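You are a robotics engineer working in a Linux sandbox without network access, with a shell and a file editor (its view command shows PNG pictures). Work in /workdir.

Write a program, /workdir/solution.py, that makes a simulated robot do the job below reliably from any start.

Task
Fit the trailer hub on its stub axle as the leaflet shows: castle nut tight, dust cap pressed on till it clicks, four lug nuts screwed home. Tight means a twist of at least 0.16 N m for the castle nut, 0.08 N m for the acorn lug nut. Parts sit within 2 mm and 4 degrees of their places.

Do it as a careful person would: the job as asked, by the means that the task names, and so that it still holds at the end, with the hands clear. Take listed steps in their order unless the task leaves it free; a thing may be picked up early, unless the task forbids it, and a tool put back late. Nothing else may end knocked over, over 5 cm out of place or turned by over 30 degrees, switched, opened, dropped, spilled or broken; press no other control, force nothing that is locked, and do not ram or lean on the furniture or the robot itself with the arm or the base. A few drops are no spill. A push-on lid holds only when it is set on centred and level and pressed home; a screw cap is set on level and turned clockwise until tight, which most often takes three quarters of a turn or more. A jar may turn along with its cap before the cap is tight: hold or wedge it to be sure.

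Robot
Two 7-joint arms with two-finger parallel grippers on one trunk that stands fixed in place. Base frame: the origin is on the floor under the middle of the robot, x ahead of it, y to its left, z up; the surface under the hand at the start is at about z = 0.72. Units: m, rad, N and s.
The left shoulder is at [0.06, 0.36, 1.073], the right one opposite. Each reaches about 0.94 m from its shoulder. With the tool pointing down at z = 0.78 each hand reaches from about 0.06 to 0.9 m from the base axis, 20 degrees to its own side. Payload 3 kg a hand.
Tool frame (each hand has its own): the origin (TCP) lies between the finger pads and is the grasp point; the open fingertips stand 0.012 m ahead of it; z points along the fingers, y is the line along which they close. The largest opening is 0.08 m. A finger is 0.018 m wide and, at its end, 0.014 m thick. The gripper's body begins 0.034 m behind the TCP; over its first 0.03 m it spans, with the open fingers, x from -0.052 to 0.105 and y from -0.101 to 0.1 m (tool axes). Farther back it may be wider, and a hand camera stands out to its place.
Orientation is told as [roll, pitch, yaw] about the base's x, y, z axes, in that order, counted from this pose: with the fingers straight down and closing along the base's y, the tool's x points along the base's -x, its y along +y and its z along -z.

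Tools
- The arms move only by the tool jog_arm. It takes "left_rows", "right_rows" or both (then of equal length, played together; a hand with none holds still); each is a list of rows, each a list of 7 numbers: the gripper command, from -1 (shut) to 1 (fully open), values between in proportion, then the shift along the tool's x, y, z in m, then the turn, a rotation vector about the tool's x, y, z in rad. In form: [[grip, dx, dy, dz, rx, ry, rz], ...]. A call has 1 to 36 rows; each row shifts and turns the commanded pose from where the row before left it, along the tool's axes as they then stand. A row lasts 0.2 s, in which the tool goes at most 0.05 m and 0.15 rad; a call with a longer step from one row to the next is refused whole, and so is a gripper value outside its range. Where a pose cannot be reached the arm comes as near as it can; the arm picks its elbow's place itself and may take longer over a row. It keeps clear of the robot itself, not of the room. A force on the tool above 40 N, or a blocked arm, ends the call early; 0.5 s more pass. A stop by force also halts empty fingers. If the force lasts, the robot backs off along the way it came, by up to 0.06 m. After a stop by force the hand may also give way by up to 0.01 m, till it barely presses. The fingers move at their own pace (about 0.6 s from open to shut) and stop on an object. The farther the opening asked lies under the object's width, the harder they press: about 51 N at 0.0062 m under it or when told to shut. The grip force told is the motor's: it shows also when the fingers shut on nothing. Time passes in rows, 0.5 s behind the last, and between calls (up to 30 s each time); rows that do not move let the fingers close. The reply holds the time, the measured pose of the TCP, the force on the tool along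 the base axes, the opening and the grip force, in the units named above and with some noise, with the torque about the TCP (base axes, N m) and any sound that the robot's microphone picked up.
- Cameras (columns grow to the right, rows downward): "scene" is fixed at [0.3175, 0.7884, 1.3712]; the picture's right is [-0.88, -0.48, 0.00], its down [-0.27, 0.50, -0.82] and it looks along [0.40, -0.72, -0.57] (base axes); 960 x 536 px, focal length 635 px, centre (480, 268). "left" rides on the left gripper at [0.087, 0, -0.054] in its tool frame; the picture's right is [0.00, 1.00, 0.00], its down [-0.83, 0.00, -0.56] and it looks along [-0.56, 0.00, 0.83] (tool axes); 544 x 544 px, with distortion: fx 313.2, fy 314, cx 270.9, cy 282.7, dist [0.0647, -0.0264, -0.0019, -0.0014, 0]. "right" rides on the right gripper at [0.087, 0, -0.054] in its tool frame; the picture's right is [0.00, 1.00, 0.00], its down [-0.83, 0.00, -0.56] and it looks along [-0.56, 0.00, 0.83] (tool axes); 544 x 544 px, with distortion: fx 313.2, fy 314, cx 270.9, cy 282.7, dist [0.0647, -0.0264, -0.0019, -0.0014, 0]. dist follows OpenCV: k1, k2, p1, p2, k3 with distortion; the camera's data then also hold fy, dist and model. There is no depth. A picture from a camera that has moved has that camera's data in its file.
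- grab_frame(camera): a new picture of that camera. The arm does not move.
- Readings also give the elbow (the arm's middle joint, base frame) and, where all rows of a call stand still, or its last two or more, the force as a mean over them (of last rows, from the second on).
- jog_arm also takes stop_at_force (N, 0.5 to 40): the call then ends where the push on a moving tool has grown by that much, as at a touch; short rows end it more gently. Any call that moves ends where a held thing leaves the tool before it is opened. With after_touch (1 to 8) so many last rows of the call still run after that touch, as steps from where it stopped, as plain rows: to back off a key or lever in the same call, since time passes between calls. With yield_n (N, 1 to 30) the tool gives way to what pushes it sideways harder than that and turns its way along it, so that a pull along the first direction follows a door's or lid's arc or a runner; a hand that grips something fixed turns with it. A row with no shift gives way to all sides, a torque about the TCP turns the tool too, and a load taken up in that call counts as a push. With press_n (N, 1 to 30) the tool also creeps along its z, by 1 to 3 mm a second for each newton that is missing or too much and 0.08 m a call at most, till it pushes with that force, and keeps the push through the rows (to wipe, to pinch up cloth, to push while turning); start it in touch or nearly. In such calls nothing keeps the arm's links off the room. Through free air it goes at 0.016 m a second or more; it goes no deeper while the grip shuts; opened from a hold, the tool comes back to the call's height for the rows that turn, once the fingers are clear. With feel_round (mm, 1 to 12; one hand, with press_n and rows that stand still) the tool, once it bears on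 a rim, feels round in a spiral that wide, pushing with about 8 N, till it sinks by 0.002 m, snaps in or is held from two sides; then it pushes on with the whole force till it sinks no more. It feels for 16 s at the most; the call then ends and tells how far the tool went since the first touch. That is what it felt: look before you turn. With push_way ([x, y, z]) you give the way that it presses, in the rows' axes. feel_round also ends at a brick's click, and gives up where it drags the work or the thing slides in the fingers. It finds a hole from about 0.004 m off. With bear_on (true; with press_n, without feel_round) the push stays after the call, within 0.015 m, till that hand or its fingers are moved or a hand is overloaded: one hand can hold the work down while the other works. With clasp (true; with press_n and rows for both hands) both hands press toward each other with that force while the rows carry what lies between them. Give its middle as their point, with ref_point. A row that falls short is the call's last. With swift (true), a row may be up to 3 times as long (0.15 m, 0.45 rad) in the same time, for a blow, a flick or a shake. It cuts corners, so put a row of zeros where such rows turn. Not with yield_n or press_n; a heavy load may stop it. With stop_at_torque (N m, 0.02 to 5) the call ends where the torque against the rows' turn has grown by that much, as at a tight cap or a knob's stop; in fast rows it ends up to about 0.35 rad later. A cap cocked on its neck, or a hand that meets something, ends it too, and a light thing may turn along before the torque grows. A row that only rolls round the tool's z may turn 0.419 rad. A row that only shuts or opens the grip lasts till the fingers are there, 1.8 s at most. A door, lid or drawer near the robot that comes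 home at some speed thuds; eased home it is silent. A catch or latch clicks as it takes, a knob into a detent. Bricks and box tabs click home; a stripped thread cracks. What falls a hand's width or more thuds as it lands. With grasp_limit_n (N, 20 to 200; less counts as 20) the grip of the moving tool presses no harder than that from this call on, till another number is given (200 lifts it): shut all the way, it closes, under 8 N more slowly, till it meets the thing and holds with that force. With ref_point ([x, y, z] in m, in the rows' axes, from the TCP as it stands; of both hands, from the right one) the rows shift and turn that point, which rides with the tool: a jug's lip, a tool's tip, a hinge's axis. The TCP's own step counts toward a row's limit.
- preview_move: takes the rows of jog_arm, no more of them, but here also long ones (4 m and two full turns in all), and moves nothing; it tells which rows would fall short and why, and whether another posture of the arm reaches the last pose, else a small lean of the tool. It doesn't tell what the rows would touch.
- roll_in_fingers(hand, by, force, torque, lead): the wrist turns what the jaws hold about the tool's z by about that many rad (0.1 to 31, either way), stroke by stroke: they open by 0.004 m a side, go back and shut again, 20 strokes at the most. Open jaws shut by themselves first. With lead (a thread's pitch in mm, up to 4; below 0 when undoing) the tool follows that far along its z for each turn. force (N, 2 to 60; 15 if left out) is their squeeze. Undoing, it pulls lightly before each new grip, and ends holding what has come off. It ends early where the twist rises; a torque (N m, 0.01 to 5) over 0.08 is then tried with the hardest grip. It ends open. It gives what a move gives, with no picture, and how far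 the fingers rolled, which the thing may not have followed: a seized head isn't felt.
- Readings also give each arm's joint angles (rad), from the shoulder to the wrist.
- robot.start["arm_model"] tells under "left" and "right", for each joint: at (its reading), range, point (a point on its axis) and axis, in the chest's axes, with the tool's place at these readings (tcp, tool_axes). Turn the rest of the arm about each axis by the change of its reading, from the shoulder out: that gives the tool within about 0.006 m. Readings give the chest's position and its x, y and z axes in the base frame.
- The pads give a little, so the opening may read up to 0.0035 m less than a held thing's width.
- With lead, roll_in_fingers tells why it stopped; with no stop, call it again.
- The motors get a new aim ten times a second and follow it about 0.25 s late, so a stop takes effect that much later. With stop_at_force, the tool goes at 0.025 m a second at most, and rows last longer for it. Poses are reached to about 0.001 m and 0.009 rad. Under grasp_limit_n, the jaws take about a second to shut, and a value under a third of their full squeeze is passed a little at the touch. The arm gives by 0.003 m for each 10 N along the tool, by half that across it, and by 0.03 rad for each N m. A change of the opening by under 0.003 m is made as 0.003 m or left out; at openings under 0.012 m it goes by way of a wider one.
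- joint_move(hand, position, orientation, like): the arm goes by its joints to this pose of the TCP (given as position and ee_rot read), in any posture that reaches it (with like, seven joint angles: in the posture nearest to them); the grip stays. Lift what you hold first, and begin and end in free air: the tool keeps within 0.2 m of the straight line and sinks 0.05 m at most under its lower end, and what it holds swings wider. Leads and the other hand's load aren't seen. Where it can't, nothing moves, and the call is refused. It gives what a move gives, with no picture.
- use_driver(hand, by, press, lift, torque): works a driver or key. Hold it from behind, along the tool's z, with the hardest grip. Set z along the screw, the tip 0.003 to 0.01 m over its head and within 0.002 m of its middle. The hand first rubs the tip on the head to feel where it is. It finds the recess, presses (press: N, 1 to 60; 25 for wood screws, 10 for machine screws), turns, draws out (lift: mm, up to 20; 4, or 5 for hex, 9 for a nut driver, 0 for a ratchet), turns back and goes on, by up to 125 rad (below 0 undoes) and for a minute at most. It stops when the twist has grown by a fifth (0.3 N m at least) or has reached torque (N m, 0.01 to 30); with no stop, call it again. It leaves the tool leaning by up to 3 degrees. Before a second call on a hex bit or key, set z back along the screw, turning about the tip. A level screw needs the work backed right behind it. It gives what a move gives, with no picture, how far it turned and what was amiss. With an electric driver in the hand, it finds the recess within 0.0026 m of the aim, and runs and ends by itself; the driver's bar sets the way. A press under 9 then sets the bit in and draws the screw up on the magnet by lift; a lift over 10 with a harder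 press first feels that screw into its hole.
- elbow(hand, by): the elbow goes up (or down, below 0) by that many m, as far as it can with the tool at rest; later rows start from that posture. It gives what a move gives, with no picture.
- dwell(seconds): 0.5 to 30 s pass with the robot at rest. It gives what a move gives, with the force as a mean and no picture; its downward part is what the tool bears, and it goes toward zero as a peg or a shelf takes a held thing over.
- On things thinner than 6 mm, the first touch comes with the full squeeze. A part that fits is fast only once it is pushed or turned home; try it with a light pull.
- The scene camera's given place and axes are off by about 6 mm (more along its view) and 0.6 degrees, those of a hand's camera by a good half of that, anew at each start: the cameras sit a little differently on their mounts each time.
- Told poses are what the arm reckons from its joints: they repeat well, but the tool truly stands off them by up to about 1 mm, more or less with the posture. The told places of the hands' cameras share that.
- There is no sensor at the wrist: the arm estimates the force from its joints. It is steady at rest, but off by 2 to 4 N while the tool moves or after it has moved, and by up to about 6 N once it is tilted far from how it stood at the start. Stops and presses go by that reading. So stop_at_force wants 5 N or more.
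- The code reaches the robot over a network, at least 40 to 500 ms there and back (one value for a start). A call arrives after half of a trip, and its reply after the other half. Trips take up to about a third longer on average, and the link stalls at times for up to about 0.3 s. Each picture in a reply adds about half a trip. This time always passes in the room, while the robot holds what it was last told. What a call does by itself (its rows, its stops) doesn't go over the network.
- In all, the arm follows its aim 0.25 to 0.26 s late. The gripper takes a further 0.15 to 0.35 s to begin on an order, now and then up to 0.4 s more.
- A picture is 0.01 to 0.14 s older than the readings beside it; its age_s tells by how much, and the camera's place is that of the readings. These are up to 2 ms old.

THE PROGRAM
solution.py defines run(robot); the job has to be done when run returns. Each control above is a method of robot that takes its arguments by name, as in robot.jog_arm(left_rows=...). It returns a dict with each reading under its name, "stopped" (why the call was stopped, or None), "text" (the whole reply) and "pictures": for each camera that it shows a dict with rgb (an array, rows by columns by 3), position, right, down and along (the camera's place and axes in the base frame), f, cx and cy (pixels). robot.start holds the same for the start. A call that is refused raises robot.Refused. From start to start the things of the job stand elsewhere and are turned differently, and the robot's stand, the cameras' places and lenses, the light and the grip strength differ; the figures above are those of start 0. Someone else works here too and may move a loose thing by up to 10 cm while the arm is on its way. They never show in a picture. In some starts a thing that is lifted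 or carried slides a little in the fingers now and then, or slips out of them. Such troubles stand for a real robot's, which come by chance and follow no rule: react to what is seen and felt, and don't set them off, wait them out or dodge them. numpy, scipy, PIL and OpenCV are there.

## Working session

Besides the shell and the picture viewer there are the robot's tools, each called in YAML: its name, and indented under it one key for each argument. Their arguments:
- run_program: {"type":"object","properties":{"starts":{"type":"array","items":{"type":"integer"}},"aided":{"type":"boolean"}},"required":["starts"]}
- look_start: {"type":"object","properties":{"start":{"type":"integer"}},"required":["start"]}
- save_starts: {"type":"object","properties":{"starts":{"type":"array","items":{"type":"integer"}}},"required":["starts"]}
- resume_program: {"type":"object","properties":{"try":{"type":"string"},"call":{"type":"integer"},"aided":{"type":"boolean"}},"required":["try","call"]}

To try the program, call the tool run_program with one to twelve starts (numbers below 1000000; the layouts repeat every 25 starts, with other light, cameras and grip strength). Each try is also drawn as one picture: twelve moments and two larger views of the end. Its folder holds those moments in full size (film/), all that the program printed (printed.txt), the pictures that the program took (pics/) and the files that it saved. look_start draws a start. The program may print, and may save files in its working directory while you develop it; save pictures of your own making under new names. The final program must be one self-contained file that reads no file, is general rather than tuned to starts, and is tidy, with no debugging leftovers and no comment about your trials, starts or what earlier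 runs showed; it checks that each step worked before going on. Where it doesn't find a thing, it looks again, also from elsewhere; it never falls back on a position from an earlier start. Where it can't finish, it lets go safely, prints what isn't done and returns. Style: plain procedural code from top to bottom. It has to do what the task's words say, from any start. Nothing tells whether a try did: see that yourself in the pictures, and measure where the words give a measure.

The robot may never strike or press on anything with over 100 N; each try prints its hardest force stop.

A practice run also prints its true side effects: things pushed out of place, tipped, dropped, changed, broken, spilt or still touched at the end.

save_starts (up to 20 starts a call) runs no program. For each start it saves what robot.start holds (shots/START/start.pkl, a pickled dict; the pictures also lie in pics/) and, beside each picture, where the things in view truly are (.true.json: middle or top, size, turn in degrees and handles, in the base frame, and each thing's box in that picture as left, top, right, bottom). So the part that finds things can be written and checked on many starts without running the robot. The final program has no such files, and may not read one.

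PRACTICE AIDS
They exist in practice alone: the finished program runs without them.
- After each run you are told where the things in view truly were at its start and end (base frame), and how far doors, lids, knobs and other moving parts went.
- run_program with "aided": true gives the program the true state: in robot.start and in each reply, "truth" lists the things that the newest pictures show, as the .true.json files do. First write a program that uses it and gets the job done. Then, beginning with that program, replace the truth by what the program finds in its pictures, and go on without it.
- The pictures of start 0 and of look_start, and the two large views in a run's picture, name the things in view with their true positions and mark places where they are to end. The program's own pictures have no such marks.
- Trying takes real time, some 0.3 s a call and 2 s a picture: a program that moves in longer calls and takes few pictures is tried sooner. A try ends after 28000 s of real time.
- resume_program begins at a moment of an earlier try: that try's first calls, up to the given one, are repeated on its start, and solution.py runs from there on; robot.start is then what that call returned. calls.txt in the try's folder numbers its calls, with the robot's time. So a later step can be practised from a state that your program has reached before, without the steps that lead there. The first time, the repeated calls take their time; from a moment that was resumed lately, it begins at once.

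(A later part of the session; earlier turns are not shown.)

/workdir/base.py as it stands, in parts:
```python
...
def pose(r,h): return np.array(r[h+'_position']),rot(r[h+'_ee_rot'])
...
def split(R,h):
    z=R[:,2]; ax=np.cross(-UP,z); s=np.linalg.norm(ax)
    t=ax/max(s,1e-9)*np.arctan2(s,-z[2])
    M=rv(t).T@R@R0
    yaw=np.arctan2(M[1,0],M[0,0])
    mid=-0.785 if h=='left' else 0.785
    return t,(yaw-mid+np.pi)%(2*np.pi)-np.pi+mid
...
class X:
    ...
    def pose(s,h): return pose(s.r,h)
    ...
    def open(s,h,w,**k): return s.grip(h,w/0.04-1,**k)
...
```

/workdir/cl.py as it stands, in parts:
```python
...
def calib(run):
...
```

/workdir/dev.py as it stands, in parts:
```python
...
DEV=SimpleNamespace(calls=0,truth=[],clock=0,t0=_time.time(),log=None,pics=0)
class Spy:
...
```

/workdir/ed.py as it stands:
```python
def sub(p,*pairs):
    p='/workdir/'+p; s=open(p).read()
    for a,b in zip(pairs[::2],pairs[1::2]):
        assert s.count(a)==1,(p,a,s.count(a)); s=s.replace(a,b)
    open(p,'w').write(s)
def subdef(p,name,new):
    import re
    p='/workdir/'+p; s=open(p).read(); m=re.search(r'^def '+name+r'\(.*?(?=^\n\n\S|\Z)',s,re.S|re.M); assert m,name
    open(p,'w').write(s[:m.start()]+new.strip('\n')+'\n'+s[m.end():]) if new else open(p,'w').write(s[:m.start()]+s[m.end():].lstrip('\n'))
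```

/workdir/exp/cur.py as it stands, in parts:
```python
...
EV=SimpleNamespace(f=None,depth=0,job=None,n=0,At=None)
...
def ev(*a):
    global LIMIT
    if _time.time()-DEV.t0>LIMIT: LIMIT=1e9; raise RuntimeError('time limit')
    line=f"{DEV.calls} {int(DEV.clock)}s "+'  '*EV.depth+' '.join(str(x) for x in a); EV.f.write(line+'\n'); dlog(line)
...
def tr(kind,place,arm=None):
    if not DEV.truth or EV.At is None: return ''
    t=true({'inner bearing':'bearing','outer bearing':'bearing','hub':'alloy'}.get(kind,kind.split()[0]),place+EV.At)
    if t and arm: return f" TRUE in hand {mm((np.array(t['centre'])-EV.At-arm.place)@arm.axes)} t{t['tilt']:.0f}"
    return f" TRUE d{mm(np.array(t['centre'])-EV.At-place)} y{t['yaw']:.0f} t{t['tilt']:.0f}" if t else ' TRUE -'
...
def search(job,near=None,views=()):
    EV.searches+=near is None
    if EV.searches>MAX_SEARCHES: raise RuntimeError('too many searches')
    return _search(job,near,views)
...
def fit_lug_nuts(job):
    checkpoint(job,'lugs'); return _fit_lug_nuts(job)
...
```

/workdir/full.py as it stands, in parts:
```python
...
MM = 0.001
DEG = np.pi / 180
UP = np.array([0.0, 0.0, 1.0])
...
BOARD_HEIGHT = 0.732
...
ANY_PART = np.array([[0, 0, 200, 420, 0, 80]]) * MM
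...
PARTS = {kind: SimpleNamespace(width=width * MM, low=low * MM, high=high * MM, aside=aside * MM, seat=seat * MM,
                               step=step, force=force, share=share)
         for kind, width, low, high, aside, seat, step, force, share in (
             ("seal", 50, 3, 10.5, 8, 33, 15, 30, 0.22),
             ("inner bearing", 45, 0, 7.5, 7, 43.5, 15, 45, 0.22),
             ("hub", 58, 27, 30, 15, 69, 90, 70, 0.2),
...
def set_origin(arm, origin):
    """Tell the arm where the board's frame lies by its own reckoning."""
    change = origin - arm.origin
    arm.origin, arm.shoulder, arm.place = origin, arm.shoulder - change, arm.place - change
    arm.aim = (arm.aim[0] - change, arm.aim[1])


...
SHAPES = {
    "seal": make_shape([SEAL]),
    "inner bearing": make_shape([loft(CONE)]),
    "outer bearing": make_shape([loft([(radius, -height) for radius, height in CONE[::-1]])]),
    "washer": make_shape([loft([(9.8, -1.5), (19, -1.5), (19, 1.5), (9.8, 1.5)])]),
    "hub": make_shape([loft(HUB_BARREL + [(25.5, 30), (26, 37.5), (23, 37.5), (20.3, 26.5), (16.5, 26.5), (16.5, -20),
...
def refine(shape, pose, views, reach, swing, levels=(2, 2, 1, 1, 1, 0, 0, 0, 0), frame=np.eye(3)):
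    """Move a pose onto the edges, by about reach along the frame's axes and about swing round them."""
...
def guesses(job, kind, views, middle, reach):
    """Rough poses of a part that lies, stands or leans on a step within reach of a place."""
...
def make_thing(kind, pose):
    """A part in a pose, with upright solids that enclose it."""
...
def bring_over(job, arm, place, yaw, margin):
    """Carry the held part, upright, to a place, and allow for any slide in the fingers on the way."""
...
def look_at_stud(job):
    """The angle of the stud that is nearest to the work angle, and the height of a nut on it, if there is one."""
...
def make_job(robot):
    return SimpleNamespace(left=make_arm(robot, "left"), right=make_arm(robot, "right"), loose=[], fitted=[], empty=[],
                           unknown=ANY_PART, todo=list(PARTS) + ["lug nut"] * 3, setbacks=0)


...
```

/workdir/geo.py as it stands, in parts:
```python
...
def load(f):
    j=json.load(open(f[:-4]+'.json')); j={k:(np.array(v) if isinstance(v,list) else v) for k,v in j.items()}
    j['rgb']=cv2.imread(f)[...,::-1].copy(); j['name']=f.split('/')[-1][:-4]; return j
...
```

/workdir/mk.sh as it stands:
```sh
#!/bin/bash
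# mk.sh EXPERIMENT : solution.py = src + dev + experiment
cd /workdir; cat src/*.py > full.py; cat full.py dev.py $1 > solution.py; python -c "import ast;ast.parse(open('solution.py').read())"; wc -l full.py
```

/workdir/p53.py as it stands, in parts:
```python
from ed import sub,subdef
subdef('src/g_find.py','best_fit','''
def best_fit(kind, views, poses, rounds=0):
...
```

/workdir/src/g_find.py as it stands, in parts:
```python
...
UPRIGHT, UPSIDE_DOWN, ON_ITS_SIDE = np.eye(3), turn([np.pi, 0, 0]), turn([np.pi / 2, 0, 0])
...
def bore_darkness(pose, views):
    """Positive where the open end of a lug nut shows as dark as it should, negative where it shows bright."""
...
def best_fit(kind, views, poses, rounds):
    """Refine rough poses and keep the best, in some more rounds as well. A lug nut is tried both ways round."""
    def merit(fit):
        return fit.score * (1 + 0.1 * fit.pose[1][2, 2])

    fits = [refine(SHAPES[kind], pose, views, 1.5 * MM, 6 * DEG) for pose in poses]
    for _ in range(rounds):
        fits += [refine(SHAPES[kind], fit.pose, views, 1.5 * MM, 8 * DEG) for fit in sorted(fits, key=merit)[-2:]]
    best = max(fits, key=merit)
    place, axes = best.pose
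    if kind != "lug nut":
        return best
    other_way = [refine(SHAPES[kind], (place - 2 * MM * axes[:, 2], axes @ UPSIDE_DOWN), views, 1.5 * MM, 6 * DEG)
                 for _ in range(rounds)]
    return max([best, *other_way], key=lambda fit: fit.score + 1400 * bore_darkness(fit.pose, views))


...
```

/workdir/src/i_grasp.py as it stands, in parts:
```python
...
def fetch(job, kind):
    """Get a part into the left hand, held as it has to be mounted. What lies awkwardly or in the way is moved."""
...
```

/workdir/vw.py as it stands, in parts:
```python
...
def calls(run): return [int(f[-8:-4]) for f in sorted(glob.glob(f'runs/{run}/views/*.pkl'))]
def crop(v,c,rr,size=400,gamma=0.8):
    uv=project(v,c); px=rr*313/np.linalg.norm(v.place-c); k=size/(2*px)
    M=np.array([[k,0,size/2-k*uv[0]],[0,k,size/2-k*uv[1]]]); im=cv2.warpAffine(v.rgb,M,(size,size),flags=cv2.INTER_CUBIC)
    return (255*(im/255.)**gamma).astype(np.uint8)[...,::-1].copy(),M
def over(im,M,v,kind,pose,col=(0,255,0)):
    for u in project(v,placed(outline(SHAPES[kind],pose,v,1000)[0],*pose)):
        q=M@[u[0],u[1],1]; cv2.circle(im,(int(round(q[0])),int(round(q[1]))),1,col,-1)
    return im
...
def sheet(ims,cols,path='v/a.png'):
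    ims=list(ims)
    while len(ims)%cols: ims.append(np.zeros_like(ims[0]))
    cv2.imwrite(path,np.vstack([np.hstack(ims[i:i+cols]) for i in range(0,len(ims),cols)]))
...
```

```bash
cd /workdir && export OMP_NUM_THREADS=1 OPENBLAS_NUM_THREADS=1; sed -n 140,243p src/j_mount.py; python - <<'E'
import cl,pickle
c=cl.calib('053_start422'); print(c); pickle.dump(c,open('cal422.pkl','wb'))
E
sed -n 918,926p runs/053_start422/calls.txt
```

```text
             stop_at_torque=0.45)
        reached = lean_and_yaw(arm, arm.place, arm.axes)[1]
        stops = 0 if "torque" not in arm.stopped else 1 if yaw - reached > 20 * DEG else stops + 1
        if stops == 2:
            break
        yaw = CASTLE_YAW + wrapped(reached - CASTLE_YAW + 25 * DEG, 60 * DEG) - 25 * DEG
        set_fingers(arm, 42 * MM)
        move(arm, CASTLE_GRIP * UP, attitude(yaw), angle=0.4)
    let_go(arm)
    return stops == 2


def has_clicked(arm):
    return "snap" in arm.heard or "click" in arm.heard


def press_cap_home(job, arm):
    """Press the cap down with the shut fingertips till it clicks."""
    home = PARTS["dust cap"].seat + SHAPES["dust cap"].foot + FINGERTIP
    if not travel(job, arm, ((home + 25 * MM) * UP, attitude(0.0))):
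        return False
    set_fingers(arm, 0, grasp_limit_n=20)
    for force in (25, 32, 38):
        move(arm, (home + 10 * MM) * UP, step=10 * MM)
        move(arm, (home - 15 * MM) * UP, step=2 * MM, stop_at_force=force)
        if has_clicked(arm) or arm.place[2] < home - 4 * MM:
            break
    move(arm, (home + HOVER) * UP, step=15 * MM)
    return has_clicked(arm)


def shows_brass(view, radius, height):
    """Whether the near side of a circle round the axle is yellow."""
    toward = np.arctan2(view.place[1], view.place[0])
    points = np.array([radius * heading(toward + angle * DEG) + height * UP for angle in range(-90, 91, 10)])
    red, _, blue = np.median(sample(view, view.rgb, points[None])[0], 0)
    return blue < 0.75 * red


def washer_lies_flat(views, fit):
    """The bearing under it looks much like a washer: it has to show brass, and not fit better up on the thread."""
    seat = PARTS["washer"].seat
    caught = fit_askew("washer", views, (seat + np.arange(5, 17, 2)[:, None] * MM) * UP, (0, 8, 16))
    if caught.pose[0][2] > seat + 4 * MM and caught.share > max(1.2 * fit.share, 0.33):
        return False
    return any(shows_brass(view, 16 * MM, seat + 1.5 * MM) for view in views)


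def is_seated(job, kind, tolerance=2 * MM):
    """Look whether the part that was fitted last sits on the axle at its height."""
    seat, views = PARTS[kind].seat, []
    for _ in range(2):
        views += look_at(job, job.left, seat * UP, 0.14 + SHAPES[kind].radius, 2, views, job.fitted[-1])
        follow_board(job, views)
        fit = fit_upright(kind, views, np.zeros(3), np.array([seat]))
        if (fit.share > PARTS[kind].share and abs(fit.pose[0][2] - seat) < tolerance
                and (kind != "washer" or washer_lies_flat(views, fit))):
            return True
    return False


def bring_home(job, kind):
    """Screw, press or nudge a part that is on the axle down to its seat. True once it is seen to be there."""
    if kind in ("castle nut", "dust cap"):
        finish = tighten_castle_nut if kind == "castle nut" else press_cap_home
        return any(finish(job, job.left) and is_seated(job, kind) for _ in range(3))
    for yaw in (-90, 0, -135):
        if is_seated(job, kind):
            return True
        if not (kind == "seal" and centre_seal(job, job.left)):
            push_down(job, job.left, kind, yaw * DEG)
        if kind == "inner bearing":
            push_inner_bearing_home(job, job.left)
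    # The outer bearing may stay a little cocked in its cup, and the washer with it, till the castle nut draws them in.
    return is_seated(job, kind, (4 if kind in ("outer bearing", "washer") else 2) * MM)


def look_on_spindle(job, kind):
    """Where a part is caught askew on the spindle, count it among the loose things, so that it is taken again."""
    heights = np.arange(max(PARTS[kind].seat + 5 * MM, 93 * MM), AXLE_TOP + SHAPES[kind].foot + 3 * MM, 3 * MM)
    views = look_at(job, job.left, heights.mean() * UP, 0.14 + SHAPES[kind].radius, 3)
    fit = fit_askew(kind, views, grid_round(np.zeros(3), 9 * MM, heights), (5, 15, 27, 40, 55))
    place, axes = fit.pose
    if fit.share > 0.2 and place[2] > heights[0] and (axes[2, 2] < np.cos(8 * DEG) or np.hypot(*place[:2]) > 2 * MM):
        job.loose.append(make_thing(kind, fit.pose))
        job.loose[-1].looked = job.left


def fit_on_axle(job, kind):
    """Fetch a part and fit it. One that was lost over the axle and lies nowhere beside it may have landed on it."""
    for _ in range(6):
        if not fetch(job, kind):
            return False
        job.left.heard = ""
        if not put_on_axle(job, job.left):
            recover(job, job.left)
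            job.loose = [thing for thing in job.loose if np.hypot(*thing.pose[0][:2]) > 10 * MM]
        if lacking(job, kind):
            job.fitted.append(make_thing(kind, (PARTS[kind].seat * UP, UPRIGHT)))
            if bring_home(job, kind):
                return True
            job.fitted.pop()
            look_on_spindle(job, kind)
    return False
{'right': (array([-0.  ,  0.  ,  0.01, -0.  ,  0.01,  0.01]), array([0.82, 0.17, 0.73])), 'left': (array([-0.  , -0.  , -0.  , -0.  ,  0.01,  0.  ]), array([0.82, 0.17, 0.73]))}
918 1696.2 s joint_move
919 1696.4 s preview_move
920 1700.9 s jog_arm
921 1701.0 s grab_frame
922 1701.2 s preview_move
923 1704.5 s jog_arm
924 1704.6 s grab_frame
925 1704.9 s preview_move
926 1708.0 s jog_arm
```

```bash
cd /workdir && cat > exp/stand2.py <<'E'

def run(robot):
    global best_fit
    robot=Spy(robot); EV.f=open('ev.txt','w',buffering=1); _os.makedirs('views',exist_ok=True)
    cal=_pickle.load(open('/workdir/cal422.pkl','rb')); EV.At=np.array([0.816,0.168,BOARD_HEIGHT])
    job=make_job(robot); job.todo=['lug nut']; job.unknown=ANY_PART[:0]
    for arm in (job.left,job.right):
        arm.mount=cal[arm.name][0]; set_origin(arm,cal[arm.name][1])
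    job.fitted=[make_thing(k,(PARTS[k].seat*UP,UPRIGHT)) for k in list(PARTS)[:-1]]
    if MODE=='fooled':
        keep=best_fit
        def best_fit(kind,views,poses,rounds=0):
            r=keep(kind,views,poses,rounds)
            if r.pose[1][2,2]<-0.7: r.pose=(r.pose[0],r.pose[1]@UPSIDE_DOWN)
            return r
    try:
        look_at_stud(job); search(job,np.array([-0.13,0.02,0]))
        if MODE=='fetch':
            print(fetch(job,'lug nut'), bring_over(job,job.left,np.array([-0.06,0.06,0.16]),-45*DEG,8*MM), tr('lug nut',job.left.place,job.left))
        else: print(fit_lug_nuts(job),job.todo)
    except Exception: print(_tb.format_exc()[-600:]); ev(_tb.format_exc())
    print('calls',DEV.calls,'clock',DEV.clock,'real',int(_time.time()-DEV.t0))
MODE='whole'
E
cat exp/main2.py exp/stand2.py > exp/cur.py; ./mk.sh exp/cur.py
```

```text
1880 full.py
```

resume_program:
  try: "053_start422"
  call: 926
  aided: true

```text
start 422: the program ran to its end; ended at 2111 s after 196 calls; force stops 0; side effects: none; picture: runs/055_start422/film.png
truly, at the start (base frame, m): grease seal middle [0.71, 0.335, 0.743], turned -90.0 degrees; taper bearing middle [0.71, 0.415, 0.747], turned -90.0 degrees; taper bearing middle [0.71, 0.005, 0.747], turned -90.0 degrees; alloy trailer hub middle [0.688, 0.51, 0.77], turned -8.0 degrees; spindle washer middle [0.71, -0.075, 0.741], turned -90.0 degrees; castle nut middle [0.863, -0.113, 0.739], turned 40.0 degrees; dust cap middle [0.648, -0.126, 0.75], turned 91.0 degrees; acorn lug nut middle [0.762, -0.071, 0.742], turned -23.0 degrees; acorn lug nut middle [0.749, -0.212, 0.731], turned 110.0 degrees; acorn lug nut middle [0.667, -0.06, 0.742], turned 103.0 degrees; acorn lug nut middle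 [0.817, -0.058, 0.742], turned -76.0 degrees
truly, at the end (base frame, m): alloy trailer hub middle [0.815, 0.169, 0.801], turned 89.0 degrees; dust cap middle [0.815, 0.169, 0.85], turned -100.0 degrees; acorn lug nut middle [0.85, 0.132, 0.81], turned -135.0 degrees; acorn lug nut middle [0.779, 0.205, 0.81], turned 44.0 degrees; acorn lug nut middle [0.779, 0.133, 0.81], turned 135.0 degrees; acorn lug nut middle [0.851, 0.204, 0.81], turned -46.0 degrees; stub axle middle [0.816, 0.169, 0.795], turned -90.0 degrees; trailer hub board middle [0.805, 0.17, 0.734], turned -90.0 degrees; trailer hub leaflet middle [1.13, 0.222, 0.853], turned -89.0 degrees
True []
calls 196 clock 2110.5 real 3384
```

```bash
cd /workdir; cut -c1-190 runs/055_start422/ev.txt | sed 's/  */ /g' | head -70
```

```text
9 1717s upright capped hub fit[(0.5,-0.1,68.8) tilt0 dir95 sh0.22 sc592] yaw1 3 views TRUE -
9 1717s upright lug nut fit[(-36.7,34.8,79.4) tilt1 dir-173 sh0.09 sc-12] yaw54 3 views TRUE d(1.7,-69.8,-1.4) y137 t0
9 1717s < look_at_stud = [2.3704 None] 
9 1717s > search (-130.0,20.0,0.0) []
21 1731s found lug nut(-133.7,-12.6,14.0) tilt180 dir8 TRUE d(-1.3,0.6,0.0) y-12 t180
21 1731s lacking [] 4 views
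21 1731s < search = None cpu4
22 1736s CHECKPOINT lugs
31 1746s upright capped hub fit[(0.6,0.3,68.5) tilt0 dir103 sh0.25 sc806] yaw2 3 views TRUE -
31 1746s upright lug nut fit[(-37.2,34.1,76.9) tilt2 dir19 sh0.09 sc-16] yaw58 3 views TRUE d(2.2,-69.1,1.1) y137 t0
31 1746s < look_at_stud = [2.3960 None] 
31 1746s > fetch lug nut
31 1746s > carry_out plan[lug nut (-133.7,-12.6,14.0) R m=False c=1.27]
31 1746s > inspect R lug nut(-133.7,-12.6,14.0) tilt180 dir8 TRUE d(-1.3,0.6,0.0) y-12 t180
42 1767s close lug nut fit[(-134.0,-13.7,12.2) tilt179 dir132 sh0.24 sc281] 3 views TRUE d(-1.0,1.7,1.8) y-12 t180
42 1767s own 0.27 348
42 1767s < inspect = lug nut(-134.4,-14.1,14.0) tilt180 dir132 TRUE d(-0.6,2.1,0.0) y-12 t180 
42 1767s < carry_out = False 
42 1767s > carry_out plan[lug nut (-134.4,-14.1,14.0) R m=False c=1.26]
42 1767s > pick_up R lug nut(-134.4,-14.1,14.0) tilt180 dir132 TRUE d(-0.6,2.1,0.0) y-12 t180 [grasp[(-134.4,-14.1,16.5) pitch-19 o37 c0.06] x6]
47 1777s up -134/21 -131/27 -128/33 -125/39 -121/45 -118/51 -115/57
48 1779s < pick_up = True 
48 1779s > set_down R
49 1779s way 70 70 70 89 89 89 84 83 83 81 76 72 65 65 65 65 65 65 64 62 60 57 56 55 53 51 49 49 49 41
53 1800s < set_down = True cpu9
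53 1800s < carry_out = False cpu9
53 1800s > carry_out plan[lug nut (-135.0,-70.0,15.0) L m=False c=1.29]
53 1800s > inspect L lug nut(-135.0,-70.0,15.0) tilt115 dir40 TRUE d(1.0,-8.0,-5.0) y134 t90
65 1822s close lug nut fit[(-133.7,-79.2,8.7) tilt89 dir45 sh0.32 sc346] 3 views TRUE d(-0.3,1.2,1.3) y134 t90
65 1822s own 0.31 336
65 1822s < inspect = lug nut(-133.8,-77.9,10.5) tilt90 dir45 TRUE d(-0.2,-0.1,-0.5) y134 t90 
65 1822s < carry_out = False 
65 1822s > carry_out plan[lug nut (-133.8,-77.9,10.5) L m=False c=1.35]
65 1822s > pick_up L lug nut(-133.8,-77.9,10.5) tilt90 dir45 TRUE d(-0.2,-0.1,-0.5) y134 t90 [grasp[(-133.8,-77.9,13.0) pitch-0 o40 c0.15] x6]
70 1834s up -134/17 -131/23 -128/29 -124/35 -121/41 -118/47 -115/53
71 1837s < pick_up = True 
71 1837s > set_down L
72 1837s way 53 53 53 53 53 53 53 53 70 87 113 113 113 113 113 113 113 87 87 69 52 52 38
76 1850s < set_down = True 
76 1850s < carry_out = False 
76 1850s > carry_out plan[lug nut (-135.0,-70.0,10.7) L m=True c=0.34]
76 1850s > inspect L lug nut(-135.0,-70.0,10.7) tilt90 dir-100 TRUE d(0.0,2.0,-0.7) y-10 t90
85 1858s close lug nut fit[(-134.3,-68.8,8.9) tilt90 dir-100 sh0.31 sc339] 3 views TRUE d(-0.7,0.8,1.1) y-10 t90
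85 1858s own 0.33 377
85 1858s < inspect = lug nut(-134.6,-69.7,10.5) tilt90 dir-100 TRUE d(-0.4,1.7,-0.5) y-10 t90 
85 1858s < carry_out = False 
85 1858s > carry_out plan[lug nut (-134.6,-69.7,10.5) L m=True c=0.35]
85 1858s > pick_up L lug nut(-134.6,-69.7,10.5) tilt90 dir-100 TRUE d(-0.4,1.7,-0.5) y-10 t90 [grasp[(-134.6,-69.7,16.0) pitch45 o40 c0.35] x6]
90 1868s up -135/20 -131/26 -128/32 -125/38 -122/44 -118/50 -115/56
91 1870s < pick_up = True 
91 1870s < carry_out = True 
91 1870s < fetch = True cpu14
91 1870s > set_nut_on_stud L 2.3960
92 1870s way 56 56 56 56 56 56 56 56 56 56 56 56 56 60 68 75 89 89 93 108 123 123 123 105
94 1876s see_held lug nut True was (-4.0,-0.0,3.2) up45 fit (-3.0,-0.0,4.5) up42 sh 0.29 0.29 0.29 0.29 0.29 0.22 0.28 sc152 w23.4 TRUE in hand (-4.0,0.7,3.7) t0
96 1877s see_held lug nut True was (-2.8,0.0,4.4) up45 fit (-3.4,-0.0,4.6) up44 sh 0.28 0.28 0.27 0.28 0.28 0.24 0.24 sc144 w23.4 TRUE in hand (-3.4,1.2,3.3) t0
96 1877s < bring_over L (-37.3,34.5,105.5) -0.7456 0.0080 = True 
102 1884s stop l (-41.3,37.8,85.7) goal (-41.0,37.9,83.2) F [ 0.7 -0.4 -0.2] w23.4 stopped in row 1 (left hand): the force on the tool changed 
102 1884s < lower_onto L 0.0935 0.0955 0.0815 # = True 
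102 1884s steer (-0.3,0.4,-0.6) (-0.0,0.6,0.2) (0.3,0.1,-0.2) (0.1,-0.0,-0.1) end (-37.5,34.4,84.6)
105 1888s < set_nut_on_stud = True 
114 1896s upright capped hub fit[(0.0,-0.2,68.5) tilt0 dir-132 sh0.34 sc1170] yaw92 3 views TRUE -
114 1896s upright lug nut fit[(-37.3,34.4,84.3) tilt1 dir43 sh0.28 sc250] yaw36 3 views TRUE d(0.3,1.6,1.7) y36 t0
114 1896s < look_at_stud = [2.3871 0.0843] 
114 1896s > screw_home L 2.3871 0.0843
117 1903s < reach_stud L [(-39.4,35.4,88.6) #] 0.0340 = True 
126 1981s < run_down_nut L 2.3871 0.0843 26 = True 
164 2068s stop l (-38.0,37.5,83.4) goal (-37.7,37.2,83.8) F [ 1. -2. -0.2] w20.6 stopped in row 13 (left hand): the torque grew by the amount 
168 2075s stop l (-35.6,39.9,83.6) goal (-37.7,37.2,83.8) F [ 1. 1.4 -0.2] w20.6 stopped in row 4 (left hand): the torque grew by the amount 
168 2075s < tighten_nut L 2.3871 0.0795 = True 
```

```bash
cd /workdir && sed -i "s/^MODE='whole'/MODE='fooled'/" exp/stand2.py && cat >> exp/stand2.py <<'E'
def screw_home(job,arm,angle,height): raise RuntimeError('on the stud %.4f'%height)
E
cat exp/main2.py exp/stand2.py > exp/cur.py; ./mk.sh exp/cur.py
```

```text
1880 full.py
```

resume_program:
  try: "053_start422"
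  call: 926
  aided: true

```text
start 422: the program ran to its end; ended at 1886 s after 141 calls; force stops 0; side effects: none; picture: runs/056_start422/film.png
truly, at the start (base frame, m): grease seal middle [0.71, 0.335, 0.743], turned -90.0 degrees; taper bearing middle [0.71, 0.415, 0.747], turned -90.0 degrees; taper bearing middle [0.71, 0.005, 0.747], turned -90.0 degrees; alloy trailer hub middle [0.688, 0.51, 0.77], turned -8.0 degrees; spindle washer middle [0.71, -0.075, 0.741], turned -90.0 degrees; castle nut middle [0.863, -0.113, 0.739], turned 40.0 degrees; dust cap middle [0.648, -0.126, 0.75], turned 91.0 degrees; acorn lug nut middle [0.762, -0.071, 0.742], turned -23.0 degrees; acorn lug nut middle [0.749, -0.212, 0.731], turned 110.0 degrees; acorn lug nut middle [0.667, -0.06, 0.742], turned 103.0 degrees; acorn lug nut middle [0.817, -0.058, 0.742], turned -76.0 degrees
truly, at the end (base frame, m): alloy trailer hub middle [0.816, 0.17, 0.801], turned 90.0 degrees; dust cap middle [0.816, 0.17, 0.85], turned -99.0 degrees; acorn lug nut middle [0.852, 0.134, 0.81], turned -134.0 degrees; acorn lug nut middle [0.78, 0.205, 0.817], turned -26.0 degrees; acorn lug nut middle [0.78, 0.134, 0.81], turned 136.0 degrees; acorn lug nut middle [0.852, 0.206, 0.81], turned -45.0 degrees; stub axle middle [0.816, 0.169, 0.795], turned -90.0 degrees; trailer hub board middle [0.805, 0.17, 0.734], turned -90.0 degrees; trailer hub leaflet middle [1.13, 0.222, 0.853], turned -89.0 degrees
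~~~~~~^^^^^
  File "solution.py", line 2020, in fit_lug_nuts
    checkpoint(job,'lugs'); return _fit_lug_nuts(job)
                                   ~~~~~~~~~~~~~^^^^^
  File "solution.py", line 1808, in fit_lug_nuts
    in_work, tight = True, screw_home(job, arm, angle, height)
                           ~~~~~~~~~~^^^^^^^^^^^^^^^^^^^^^^^^^
  File "solution.py", line 2061, in screw_home
    def screw_home(job,arm,angle,height): raise RuntimeError('on the stud %.4f'%height)
                                          ^^^^^^^^^^^^^^^^^^^^^^^^^^^^^^^^^^^^^^^^^^^^^
RuntimeError: on the stud 0.0847

calls 141 clock 1886.0 real 244
```

```bash
cd /workdir; grep -v " way \| own \| up \|stop l\|upright\|carry_out  =" runs/056_start422/ev.txt | cut -c1-170 | sed 's/  */ /g' | head -50
```

```text
9 1717s < look_at_stud = [2.3675 None] 
9 1717s > search (-130.0,20.0,0.0) []
21 1731s found lug nut(-133.8,-13.0,14.0) tilt0 dir147 TRUE d(-1.2,1.0,-0.0) y-12 t180
21 1731s lacking [] 4 views
21 1731s < search = None cpu4
22 1736s CHECKPOINT lugs
31 1746s < look_at_stud = [2.3816 None] 
31 1746s > fetch lug nut
31 1746s > carry_out plan[lug nut (-133.8,-13.0,14.0) L m=True c=0.15]
31 1746s > inspect L lug nut(-133.8,-13.0,14.0) tilt0 dir147 TRUE d(-1.2,1.0,-0.0) y-12 t180
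40 1756s close lug nut fit[(-134.5,-13.7,11.8) tilt179 dir85 sh0.30 sc400] 3 views TRUE d(-0.5,1.7,2.2) y-12 t180
40 1756s < inspect = lug nut(-134.5,-13.7,14.0) tilt0 dir-95 TRUE d(-0.5,1.7,0.0) y-12 t180 
40 1756s > carry_out plan[lug nut (-134.5,-13.7,14.0) L m=True c=0.14]
40 1756s > pick_up L lug nut(-134.5,-13.7,14.0) tilt0 dir-95 TRUE d(-0.5,1.7,0.0) y-12 t180 [grasp[(-134.5,-13.7,16.5) pitch-25 o37 c0.14] x6]
46 1765s < pick_up = True 
46 1765s < fetch = True 
46 1765s > set_nut_on_stud L 2.3816
49 1770s see_held lug nut True was (0.7,0.0,2.2) up25 fit (-1.5,0.0,2.4) up27 sh 0.34 0.34 0.33 0.33 0.32 0.30 0.33 sc132 w21.0 TRUE in hand (1.4,0.9,1.8) t180
49 1770s < bring_over L (-36.8,35.0,105.5) -0.7600 0.0080 = True 
91 1811s < lower_onto L 0.0935 0.0955 0.0815 # = False 
91 1811s steer (-0.1,0.5,-0.3) (0.3,-0.6,-0.4) (0.1,-0.2,0.3) (0.3,0.1,-0.2) end (-38.3,33.4,105.2)
91 1811s < set_nut_on_stud = False 
91 1811s > recover L
91 1811s > set_down L
96 1827s < set_down = True cpu5
96 1827s < recover = None cpu5
105 1836s < look_at_stud = [2.3661 None] 
105 1836s > fetch lug nut
105 1836s > carry_out plan[lug nut (-35.0,230.0,14.9) L m=True c=0.11]
105 1836s > inspect L lug nut(-35.0,230.0,14.9) tilt71 dir-80 TRUE d(-6.0,-4.0,-4.9) y-170 t90
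114 1847s close lug nut fit[(-40.9,224.3,8.3) tilt90 dir101 sh0.31 sc326] 3 views TRUE d(-0.1,1.7,1.7) y-170 t90
114 1847s < inspect = lug nut(-41.4,225.1,10.5) tilt90 dir100 TRUE d(0.4,0.9,-0.5) y-170 t90 
114 1847s > carry_out plan[lug nut (-41.4,225.1,10.5) L m=True c=1.31]
114 1847s > pick_up L lug nut(-41.4,225.1,10.5) tilt90 dir100 TRUE d(0.4,0.9,-0.5) y-170 t90 [grasp[(-41.4,225.1,17.5) pitch45 o40 c1.31] x6]
120 1861s < pick_up = True 
120 1861s < fetch = True 
120 1861s > set_nut_on_stud L 2.3661
123 1867s see_held lug nut True was (-4.8,-0.0,4.6) up45 fit (-3.1,0.0,4.8) up43 sh 0.30 0.31 0.30 0.31 0.31 0.24 0.29 sc162 w23.4 TRUE in hand (-3.2,1.2,4.0) t1
123 1867s < bring_over L (-36.3,35.6,105.5) -0.7755 0.0080 = True 
129 1873s < lower_onto L 0.0935 0.0955 0.0815 # = True 
129 1873s steer (-0.5,-0.2,-0.3) (-0.4,0.8,-0.3) (-0.2,-0.9,1.0) (-0.0,-0.2,-0.2) end (-36.1,36.2,85.6)
132 1877s < set_nut_on_stud = True 
141 1886s < look_at_stud = [2.3595 0.0847] 
141 1886s Traceback (most recent call last):
 File "solution.py", line 2057, in run
 else: print(fit_lug_nuts(job),job.todo)
 ~~~~~~~~~~~~^^^^^
 File "solution.py", line 2020, in fit_lug_nuts
 checkpoint(job,'lugs'); return _fit_lug_nuts(job)
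 ~~~~~~~~~~~~~^^^^^
```

```bash
cd /workdir && python - <<'E'
import glob,re,collections,numpy as np
C=collections.defaultdict(collections.Counter); bad=[]
for f in sorted(glob.glob('runs/0[345]*/ev.txt')):
    for l in open(f):
        m=re.search(r'< inspect\s+= ([a-z ]+)\((.*?)\) tilt(\d+) dir([-\d]+) TRUE d\((.*?)\) y([-\d]+) t(\d+)',l)
        if not m or np.linalg.norm(eval(m[5]))>10: continue
        k,t,tt=m[1],int(m[3]),int(m[7])
        cl=lambda a:'up' if a<45 else 'down' if a>135 else 'side'
        C[k][cl(tt)+'>'+cl(t)]+=1
        if k=='lug nut' and cl(tt)=='side':
            d=abs((int(m[4])-int(m[6])+90+180)%360-180); C[k]['dir ok' if d<40 else 'dir WRONG']+=1
            if d>=40: bad.append((f[5:-7],l.split()[0]))
for k,v in C.items(): print(k,dict(v))
print(bad)
E
```

```text
lug nut {'side>side': 408, 'dir ok': 382, 'dir WRONG': 26, 'up>up': 3, 'down>down': 1, 'down>up': 1}
seal {'up>up': 99, 'down>up': 2}
inner bearing {'up>up': 57, 'down>down': 3}
hub {'up>up': 71, 'side>side': 18}
outer bearing {'down>up': 56, 'up>down': 7}
washer {'up>up': 79, 'side>side': 1}
castle nut {'up>up': 111, 'down>down': 5, 'up>down': 2, 'side>side': 1}
dust cap {'up>up': 82, 'down>down': 1, 'side>side': 13}
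[('045_start201', '669'), ('045_start201', '691'), ('045_start207', '614'), ('045_start207', '636'), ('045_start207', '658'), ('045_start207', '680'), ('045_start207', '702'), ('045_start226', '603'), ('045_start226', '625'), ('047_start303', '764'), ('047_start320', '877'), ('047_start320', '897'), ('049_start302', '991'), ('049_start302', '1011'), ('049_start302', '1022'), ('049_start305', '892'), ('049_start308', '207'), ('049_start308', '856'), ('049_start308', '878'), ('049_start312', '181'), ('049_start312', '796'), ('049_start312', '818'), ('049_start316', '795'), ('049_start316', '817'), ('052_start414', '987'), ('052_start414', '1007')]
```

```bash
cd /workdir && awk '$1>=975 && $1<=1040' runs/052_start414/ev.txt | grep -v " way \| own \| up \|upright\|carry_out  =" | sed 's/  */ /g' | cut -c1-170 | head -40; grep -H "< inspect  = castle nut.*tilt1[4-8][0-9] " runs/0[345]*/ev.txt | sed 's/  */ /g' | cut -c1-170;  awk '$1>=200 && $1<=225' runs/049_start308/ev.txt | grep "inspect  =\|pick_up"| sed 's/  */ /g' | cut -c1-170
```

```text
978 1741s found lug nut(-209.6,-19.6,-1.5) tilt90 dir-26 TRUE d(-0.4,0.6,-0.5) y-117 t90
978 1741s lacking [] 4 views
978 1741s < search = None cpu3
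978 1741s < recover = None cpu3
978 1741s > carry_out plan[lug nut (-209.6,-19.6,-1.5) L m=False c=1.38]
978 1741s > inspect L lug nut(-209.6,-19.6,-1.5) tilt90 dir-26 TRUE d(-0.4,0.6,-0.5) y-117 t90
987 1754s close lug nut fit[(-210.2,-19.3,-1.7) tilt90 dir-27 sh0.29 sc321] 3 views TRUE d(0.2,0.3,-0.3) y-117 t90
987 1754s < inspect = lug nut(-210.2,-19.3,-1.5) tilt90 dir-27 TRUE d(0.2,0.3,-0.5) y-117 t90 
987 1754s > carry_out plan[lug nut (-210.2,-19.3,-1.5) L m=False c=1.45]
987 1754s > pick_up L lug nut(-210.2,-19.3,-1.5) tilt90 dir-27 TRUE d(0.2,0.3,-0.5) y-117 t90 [grasp[(-210.2,-19.3,2.5) pitch-0 o40 c0.25] x6]
993 1764s < pick_up = True 
993 1764s > set_down L
998 1776s < set_down = True 
998 1776s > carry_out plan[lug nut (-35.0,250.0,9.5) L m=True c=0.74]
998 1776s > inspect L lug nut(-35.0,250.0,9.5) tilt90 dir-80 TRUE d(1.0,0.0,0.5) y-170 t90
1007 1786s close lug nut fit[(-34.4,250.3,10.4) tilt89 dir-80 sh0.30 sc357] 3 views TRUE d(0.4,-0.3,-0.4) y-170 t90
1007 1786s < inspect = lug nut(-34.3,250.4,10.5) tilt90 dir-80 TRUE d(0.3,-0.4,-0.5) y-170 t90 
1007 1786s > carry_out plan[lug nut (-34.3,250.4,10.5) L m=True c=0.51]
1007 1786s > pick_up L lug nut(-34.3,250.4,10.5) tilt90 dir-80 TRUE d(0.3,-0.4,-0.5) y-170 t90 [grasp[(-34.3,250.4,16.0) pitch45 o40 c0.51] x6]
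1013 1796s < pick_up = True 
1013 1796s < fetch = True cpu10
1013 1796s > set_nut_on_stud L 2.3618
1016 1801s see_held lug nut True was (-4.5,-0.0,3.6) up45 fit (-5.9,0.0,3.4) up42 sh 0.34 0.34 0.34 0.34 0.34 0.24 0.26 sc202 w23.4 TRUE in hand (-5.2,0.5,3.3) t0
1016 1801s < bring_over L (-36.1,35.7,105.5) -0.7798 0.0080 = True 
1022 1807s stop l (-40.4,40.3,83.8) goal (-40.2,39.7,80.0) F [ 1.6 -4.3 2.9] w23.4 stopped in row 1 (left hand): the force on the tool changed 
1022 1807s < lower_onto L 0.0935 0.0955 0.0815 # = True 
1022 1807s steer (-0.4,0.6,-0.0) (0.1,-0.2,-0.1) (-0.1,-0.1,0.2) (0.0,-0.3,-0.1) end (-36.4,36.3,84.5)
1025 1810s < set_nut_on_stud = True 
1034 1818s < look_at_stud = [2.3670 0.0851] 
1034 1818s > screw_home L 2.3670 0.0851
1037 1825s < reach_stud L [(-38.7,36.2,89.5) #] 0.0340 = True 
runs/030_start160/ev.txt:503 688s < inspect = castle nut(-134.3,-34.3,7.5) tilt180 dir-5 TRUE d(0.3,0.3,-0.5) y-86 t180 
runs/036_start166/ev.txt:496 713s < inspect = castle nut(-120.3,-57.5,7.5) tilt180 dir0 TRUE d(0.3,-0.5,-0.5) y-79 t180 
runs/036_start166/ev.txt:507 734s < inspect = castle nut(-120.0,-57.3,7.5) tilt180 dir-131 TRUE d(-0.0,-0.7,-0.5) y-79 t180 
runs/043_start176/ev.txt:175 292s < inspect = castle nut(-106.2,249.1,17.6) tilt171 dir-63 TRUE d(-80.8,-618.1,-15.6) y-49 t28 
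runs/043_start190/ev.txt:103 163s < inspect = castle nut(-155.5,-381.7,-1.7) tilt158 dir71 TRUE d(-0.5,-1.3,2.7) y103 t24 
runs/043_start190/ev.txt:357 544s < inspect = castle nut(-151.4,-112.2,7.5) tilt180 dir-29 TRUE d(0.4,0.2,-0.5) y-72 t180 
runs/052_start415/ev.txt:103 158s < inspect = castle nut(-155.8,-382.1,-1.9) tilt158 dir73 TRUE d(-0.2,-0.9,2.9) y103 t24 
runs/052_start415/ev.txt:396 568s < inspect = castle nut(5.0,149.1,7.5) tilt180 dir-29 TRUE d(-0.0,-0.1,-0.5) y-51 t180 
207 396s < inspect = lug nut(80.2,-393.2,-1.5) tilt90 dir17 TRUE d(-0.2,0.2,-0.5) y-74 t90 
207 396s > pick_up R lug nut(-74.9,-382.1,-1.5) tilt90 dir141 TRUE d(-0.1,0.1,-0.5) y-129 t90 [grasp[(-74.9,-382.1,4.0) pitch18 o48 c1.29] x6]
213 408s < pick_up = True 
220 428s > pick_up L lug nut(-153.7,-217.0,10.5) tilt90 dir133 TRUE d(-0.3,1.0,-0.5) y-136 t90 [grasp[(-153.7,-217.0,13.0) pitch-0 o40 c0.08] x6]
```

```bash
cd /workdir && export OMP_NUM_THREADS=1 OPENBLAS_NUM_THREADS=1; cat > t71.py <<'E'
import vw,sys,glob,re
from full import *
job=SimpleNamespace(setbacks=0); S=SHAPES['castle nut']; ims=[]
cases=[]
for f in sorted(glob.glob('runs/0[345]*/ev.txt')):
    if not glob.glob(f[:-6]+'views/*'): continue
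    for l in open(f):
        m=re.search(r'< inspect\s+= castle nut\((.*?)\) tilt(\d+) dir([-\d]+) TRUE d\((.*?)\) y([-\d]+) t(\d+)',l)
        if m and np.linalg.norm(eval(m[4]))<10: cases.append((f[5:-7],int(l.split()[0]),np.array(eval(m[1]))*MM,int(m[2]),int(m[6])))
cases=[c for i,c in enumerate(cases) if c[4]>5 or i%8==0]
for run,c,p,t,tt in cases:
    try: views=[vw.load(run,x) for x in [x for x in vw.calls(run) if x<=c][-3:]]
    except Exception as e: continue
    b=best_fit('castle nut',views,[q for _,q in guesses(job,'castle nut',views,p,12*MM)[:6]],2); pl,a=b.pose
    o=[max((refine(S,(pl-d*MM*a[:,2],a@UPSIDE_DOWN),views,1.5*MM,6*DEG) for _ in range(2)),key=lambda f:f.score) for d in (0,2,4)]
    print(run,c,'was',t,'true',tt,'| now %.0f sc %.0f'%(np.degrees(np.arccos(a[2,2])),b.score),'other',[round(x.score) for x in o],'!!' if (a[2,2]<0)!=(tt>90) else '')
    if (t>90)!=(tt>90):
        for v in views: im,M=vw.crop(v,p,0.03); ims.append(vw.over(im,M,v,'castle nut',b.pose) if 0 else im)
vw.sheet(ims,3)
E
python t71.py
```

```text
030_start160 469 was 0 true 0 | now 0 sc 561 other [282, 320, 322] 
030_start160 503 was 180 true 180 | now 179 sc 593 other [329, 330, 331] 
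036_start162 682 was 0 true 0 | now 0 sc 366 other [183, 183, 184] 
036_start165 103 was 23 true 24 | now 23 sc 553 other [189, 241, 241] 
036_start165 467 was 0 true 0 | now 1 sc 551 other [302, 311, 312] 
036_start166 496 was 180 true 180 | now 180 sc 463 other [290, 303, 292] 
036_start166 507 was 180 true 180 | now 180 sc 522 other [314, 316, 316] 
036_start166 539 was 0 true 0 | now 0 sc 583 other [212, 260, 268] 
036_start169 103 was 29 true 30 | now 30 sc 379 other [154, 150, 184] 
036_start169 572 was 30 true 30 | now 30 sc 365 other [183, 164, 166] 
036_start169 606 was 19 true 19 | now 19 sc 455 other [148, 208, 212] 
038_start162 80 was 0 true 0 | now 0 sc 460 other [222, 219, 222] 
042_start162 24 was 0 true 0 | now 0 sc 589 other [310, 313, 314] 
043_start190 103 was 158 true 24 | now 23 sc 438 other [167, 173, 173] 
043_start190 357 was 180 true 180 | now 179 sc 642 other [384, 409, 413] 
043_start192 364 was 0 true 0 | now 1 sc 708 other [419, 422, 422] 
043_start194 371 was 29 true 30 | now 29 sc 545 other [162, 214, 236] 
045_start201 326 was 29 true 28 | now 29 sc 501 other [284, 285, 284] 
045_start202 272 was 39 true 39 | now 39 sc 570 other [307, 309, 314] 
045_start207 274 was 0 true 0 | now 1 sc 521 other [245, 271, 265] 
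045_start226 298 was 28 true 28 | now 28 sc 405 other [184, 182, 194] 
045_start226 320 was 0 true 0 | now 1 sc 501 other [282, 284, 288] 
045_start227 306 was 39 true 39 | now 39 sc 523 other [264, 265, 265] 
047_start300 763 was 34 true 34 | now 34 sc 448 other [172, 168, 191] 
047_start304 564 was 41 true 42 | now 41 sc 628 other [361, 358, 358] 
047_start309 598 was 44 true 44 | now 44 sc 585 other [278, 332, 338] 
047_start314 729 was 0 true 0 | now 2 sc 513 other [346, 339, 352] 
049_start302 152 was 38 true 39 | now 38 sc 389 other [216, 263, 264] 
049_start308 658 was 25 true 25 | now 25 sc 590 other [196, 275, 274] 
049_start312 400 was 28 true 30 | now 29 sc 517 other [271, 288, 289] 
049_start313 143 was 25 true 26 | now 26 sc 491 other [243, 238, 246] 
049_start313 566 was 22 true 21 | now 21 sc 585 other [166, 208, 211] 
049_start319 145 was 30 true 30 | now 30 sc 681 other [271, 359, 359] 
049_start319 156 was 30 true 30 | now 30 sc 551 other [238, 318, 324] 
049_start319 617 was 0 true 0 | now 1 sc 530 other [123, 185, 213] 
049_start322 545 was 31 true 31 | now 31 sc 751 other [426, 428, 430] 
052_start413 446 was 25 true 26 | now 25 sc 439 other [185, 203, 192] 
052_start413 520 was 121 true 121 | now 160 sc -44 other [-103, -86, -110] 
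052_start414 327 was 0 true 0 | now 1 sc 518 other [308, 309, 309] 
052_start415 103 was 158 true 24 | now 158 sc 165 other [449, 450, 451] !!
052_start415 396 was 180 true 180 | now 179 sc 603 other [406, 411, 405] 
```

View /workdir/v/a.png

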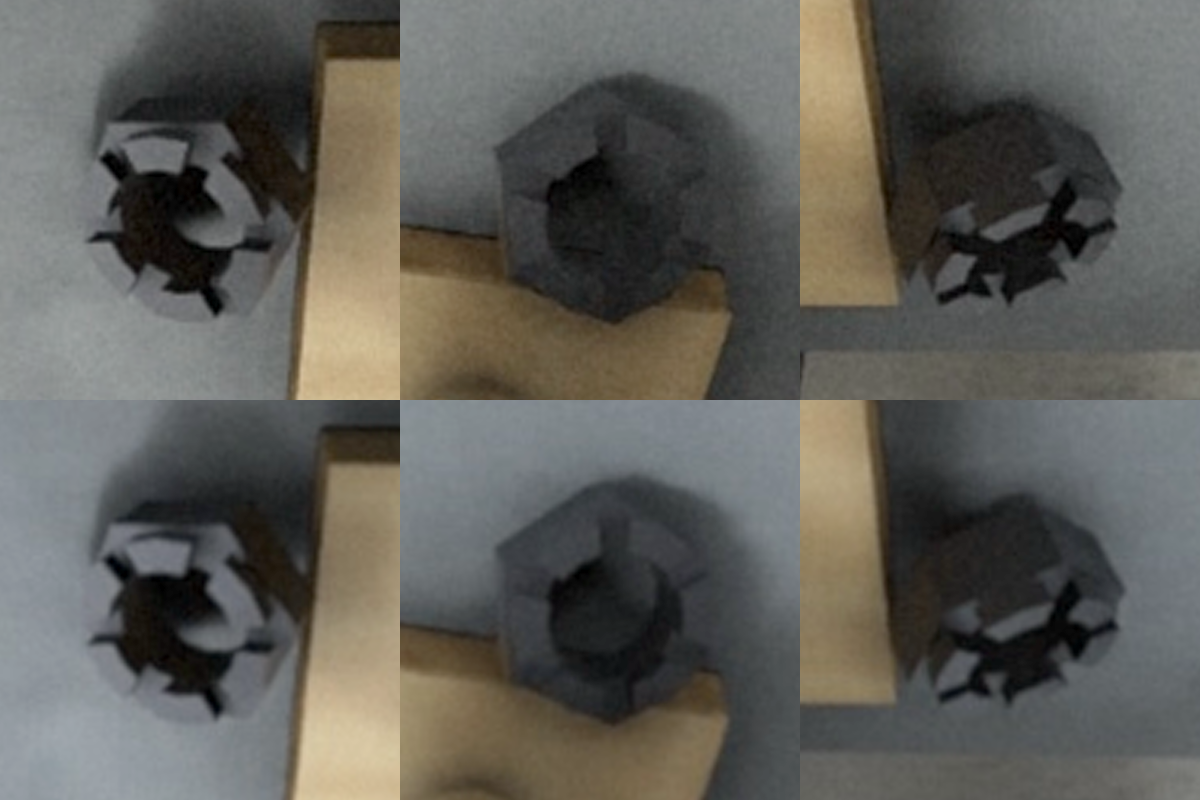

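```bash
cd /workdir && export OMP_NUM_THREADS=1 OPENBLAS_NUM_THREADS=1; python - <<'E'
from ed import sub
sub('src/g_find.py','A lug nut is tried both ways round.','A nut is tried both ways round.',
'''    if kind != "lug nut":
        return best''','''    if "nut" not in kind:
        return best''',
'''    return max([best, *other_way], key=lambda fit: fit.score + 1400 * bore_darkness(fit.pose, views))''',
'''    weight = 1400 if kind == "lug nut" else 0
    return max([best, *other_way], key=lambda fit: fit.score + weight * bore_darkness(fit.pose, views))''')
E
cat src/*.py > full.py; cp full.py solution.py; awk 'length>120' solution.py; diff <(cat src_bak_053/*.py) full.py; python t71.py | grep -c '!!'; python t70.py | cut -c1-60; rm -rf src_bak_057; cp -r src src_bak_057
```

```text
818c818
<     """Refine rough poses and keep the best, in some more rounds as well. A lying lug nut is tried both ways round."""
---
>     """Refine rough poses and keep the best, in some more rounds as well. A nut is tried both ways round."""
827c827
<     if kind != "lug nut" or axes[2, 2] > 0.7:
---
>     if "nut" not in kind:
831c831,832
<     return max([best, *other_way], key=lambda fit: fit.score + 1400 * bore_darkness(fit.pose, views))
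---
>     weight = 1400 if kind == "lug nut" else 0
>     return max([best, *other_way], key=lambda fit: fit.score + weight * bore_darkness(fit.pose, views))
1013c1014
<     return thing.pose[1][2, 2] < (-0.7 if thing.kind == "lug nut" else -0.35)
---
>     return thing.pose[1][2, 2] < -0.35
1275c1276,1279
<     """The tool's pitch that brings the held part as near to level on the board as the hand allows."""
---
>     """The tool's pitch that brings the held part as near to level on the board as the hand allows.
> 
>     A lug nut that stood on either end is tipped onto its side.
>     """
1277c1281,1284
<     for pitch in np.linspace(1, 0, 15) * upright_pitch(held.pose[1] @ held.up):
---
>     level = upright_pitch(held.pose[1] @ held.up)
>     if held.kind == "lug nut" and abs(held.up[2]) > 0.7:
>         level += 90 * DEG if level < -14 * DEG else -90 * DEG
>     for pitch in np.linspace(1, 0, 15) * level:
1371c1378
<         if is_upside_down(thing):
---
>         if is_upside_down(thing) and thing.kind != "lug nut":
0
942 [-134.  -14.   11.] z-1.00 sc 317 other 235 dark 0.32 0.
1016 [-34. 169.  11.] z-1.00 sc 341 other 230 dark 0.32 0.00
1090 [-33. 209.  11.] z-1.00 sc 252 other 138 dark 0.31 0.00
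1164 [ 25. 189.  12.] z-1.00 sc 195 other 90 dark 0.47 0.00 
1238 [  5. 209.  11.] z-1.00 sc 214 other 84 dark 0.32 0.00 
1314 [ 26. 249.  12.] z-1.00 sc 212 other 122 dark 0.47 0.00
1334 [ 26. 249.  12.] z-1.00 sc 315 other 201 dark 0.49 0.00
1408 [ 46. 148.  12.] z-0.99 sc 174 other 98 dark 0.48 0.00 
1484 [-34. 270.  12.] z-1.00 sc 442 other 251 dark 0.25 0.00
047_start300 [-116.   12.   13.] z1.00 sc 366 other 324 dark
047_start300 [  4. 151.  14.] z1.00 sc 303 other 279 dark 0.
047_start303 [-199.  -33.    2.] z1.00 sc 391 other 370 dark
```

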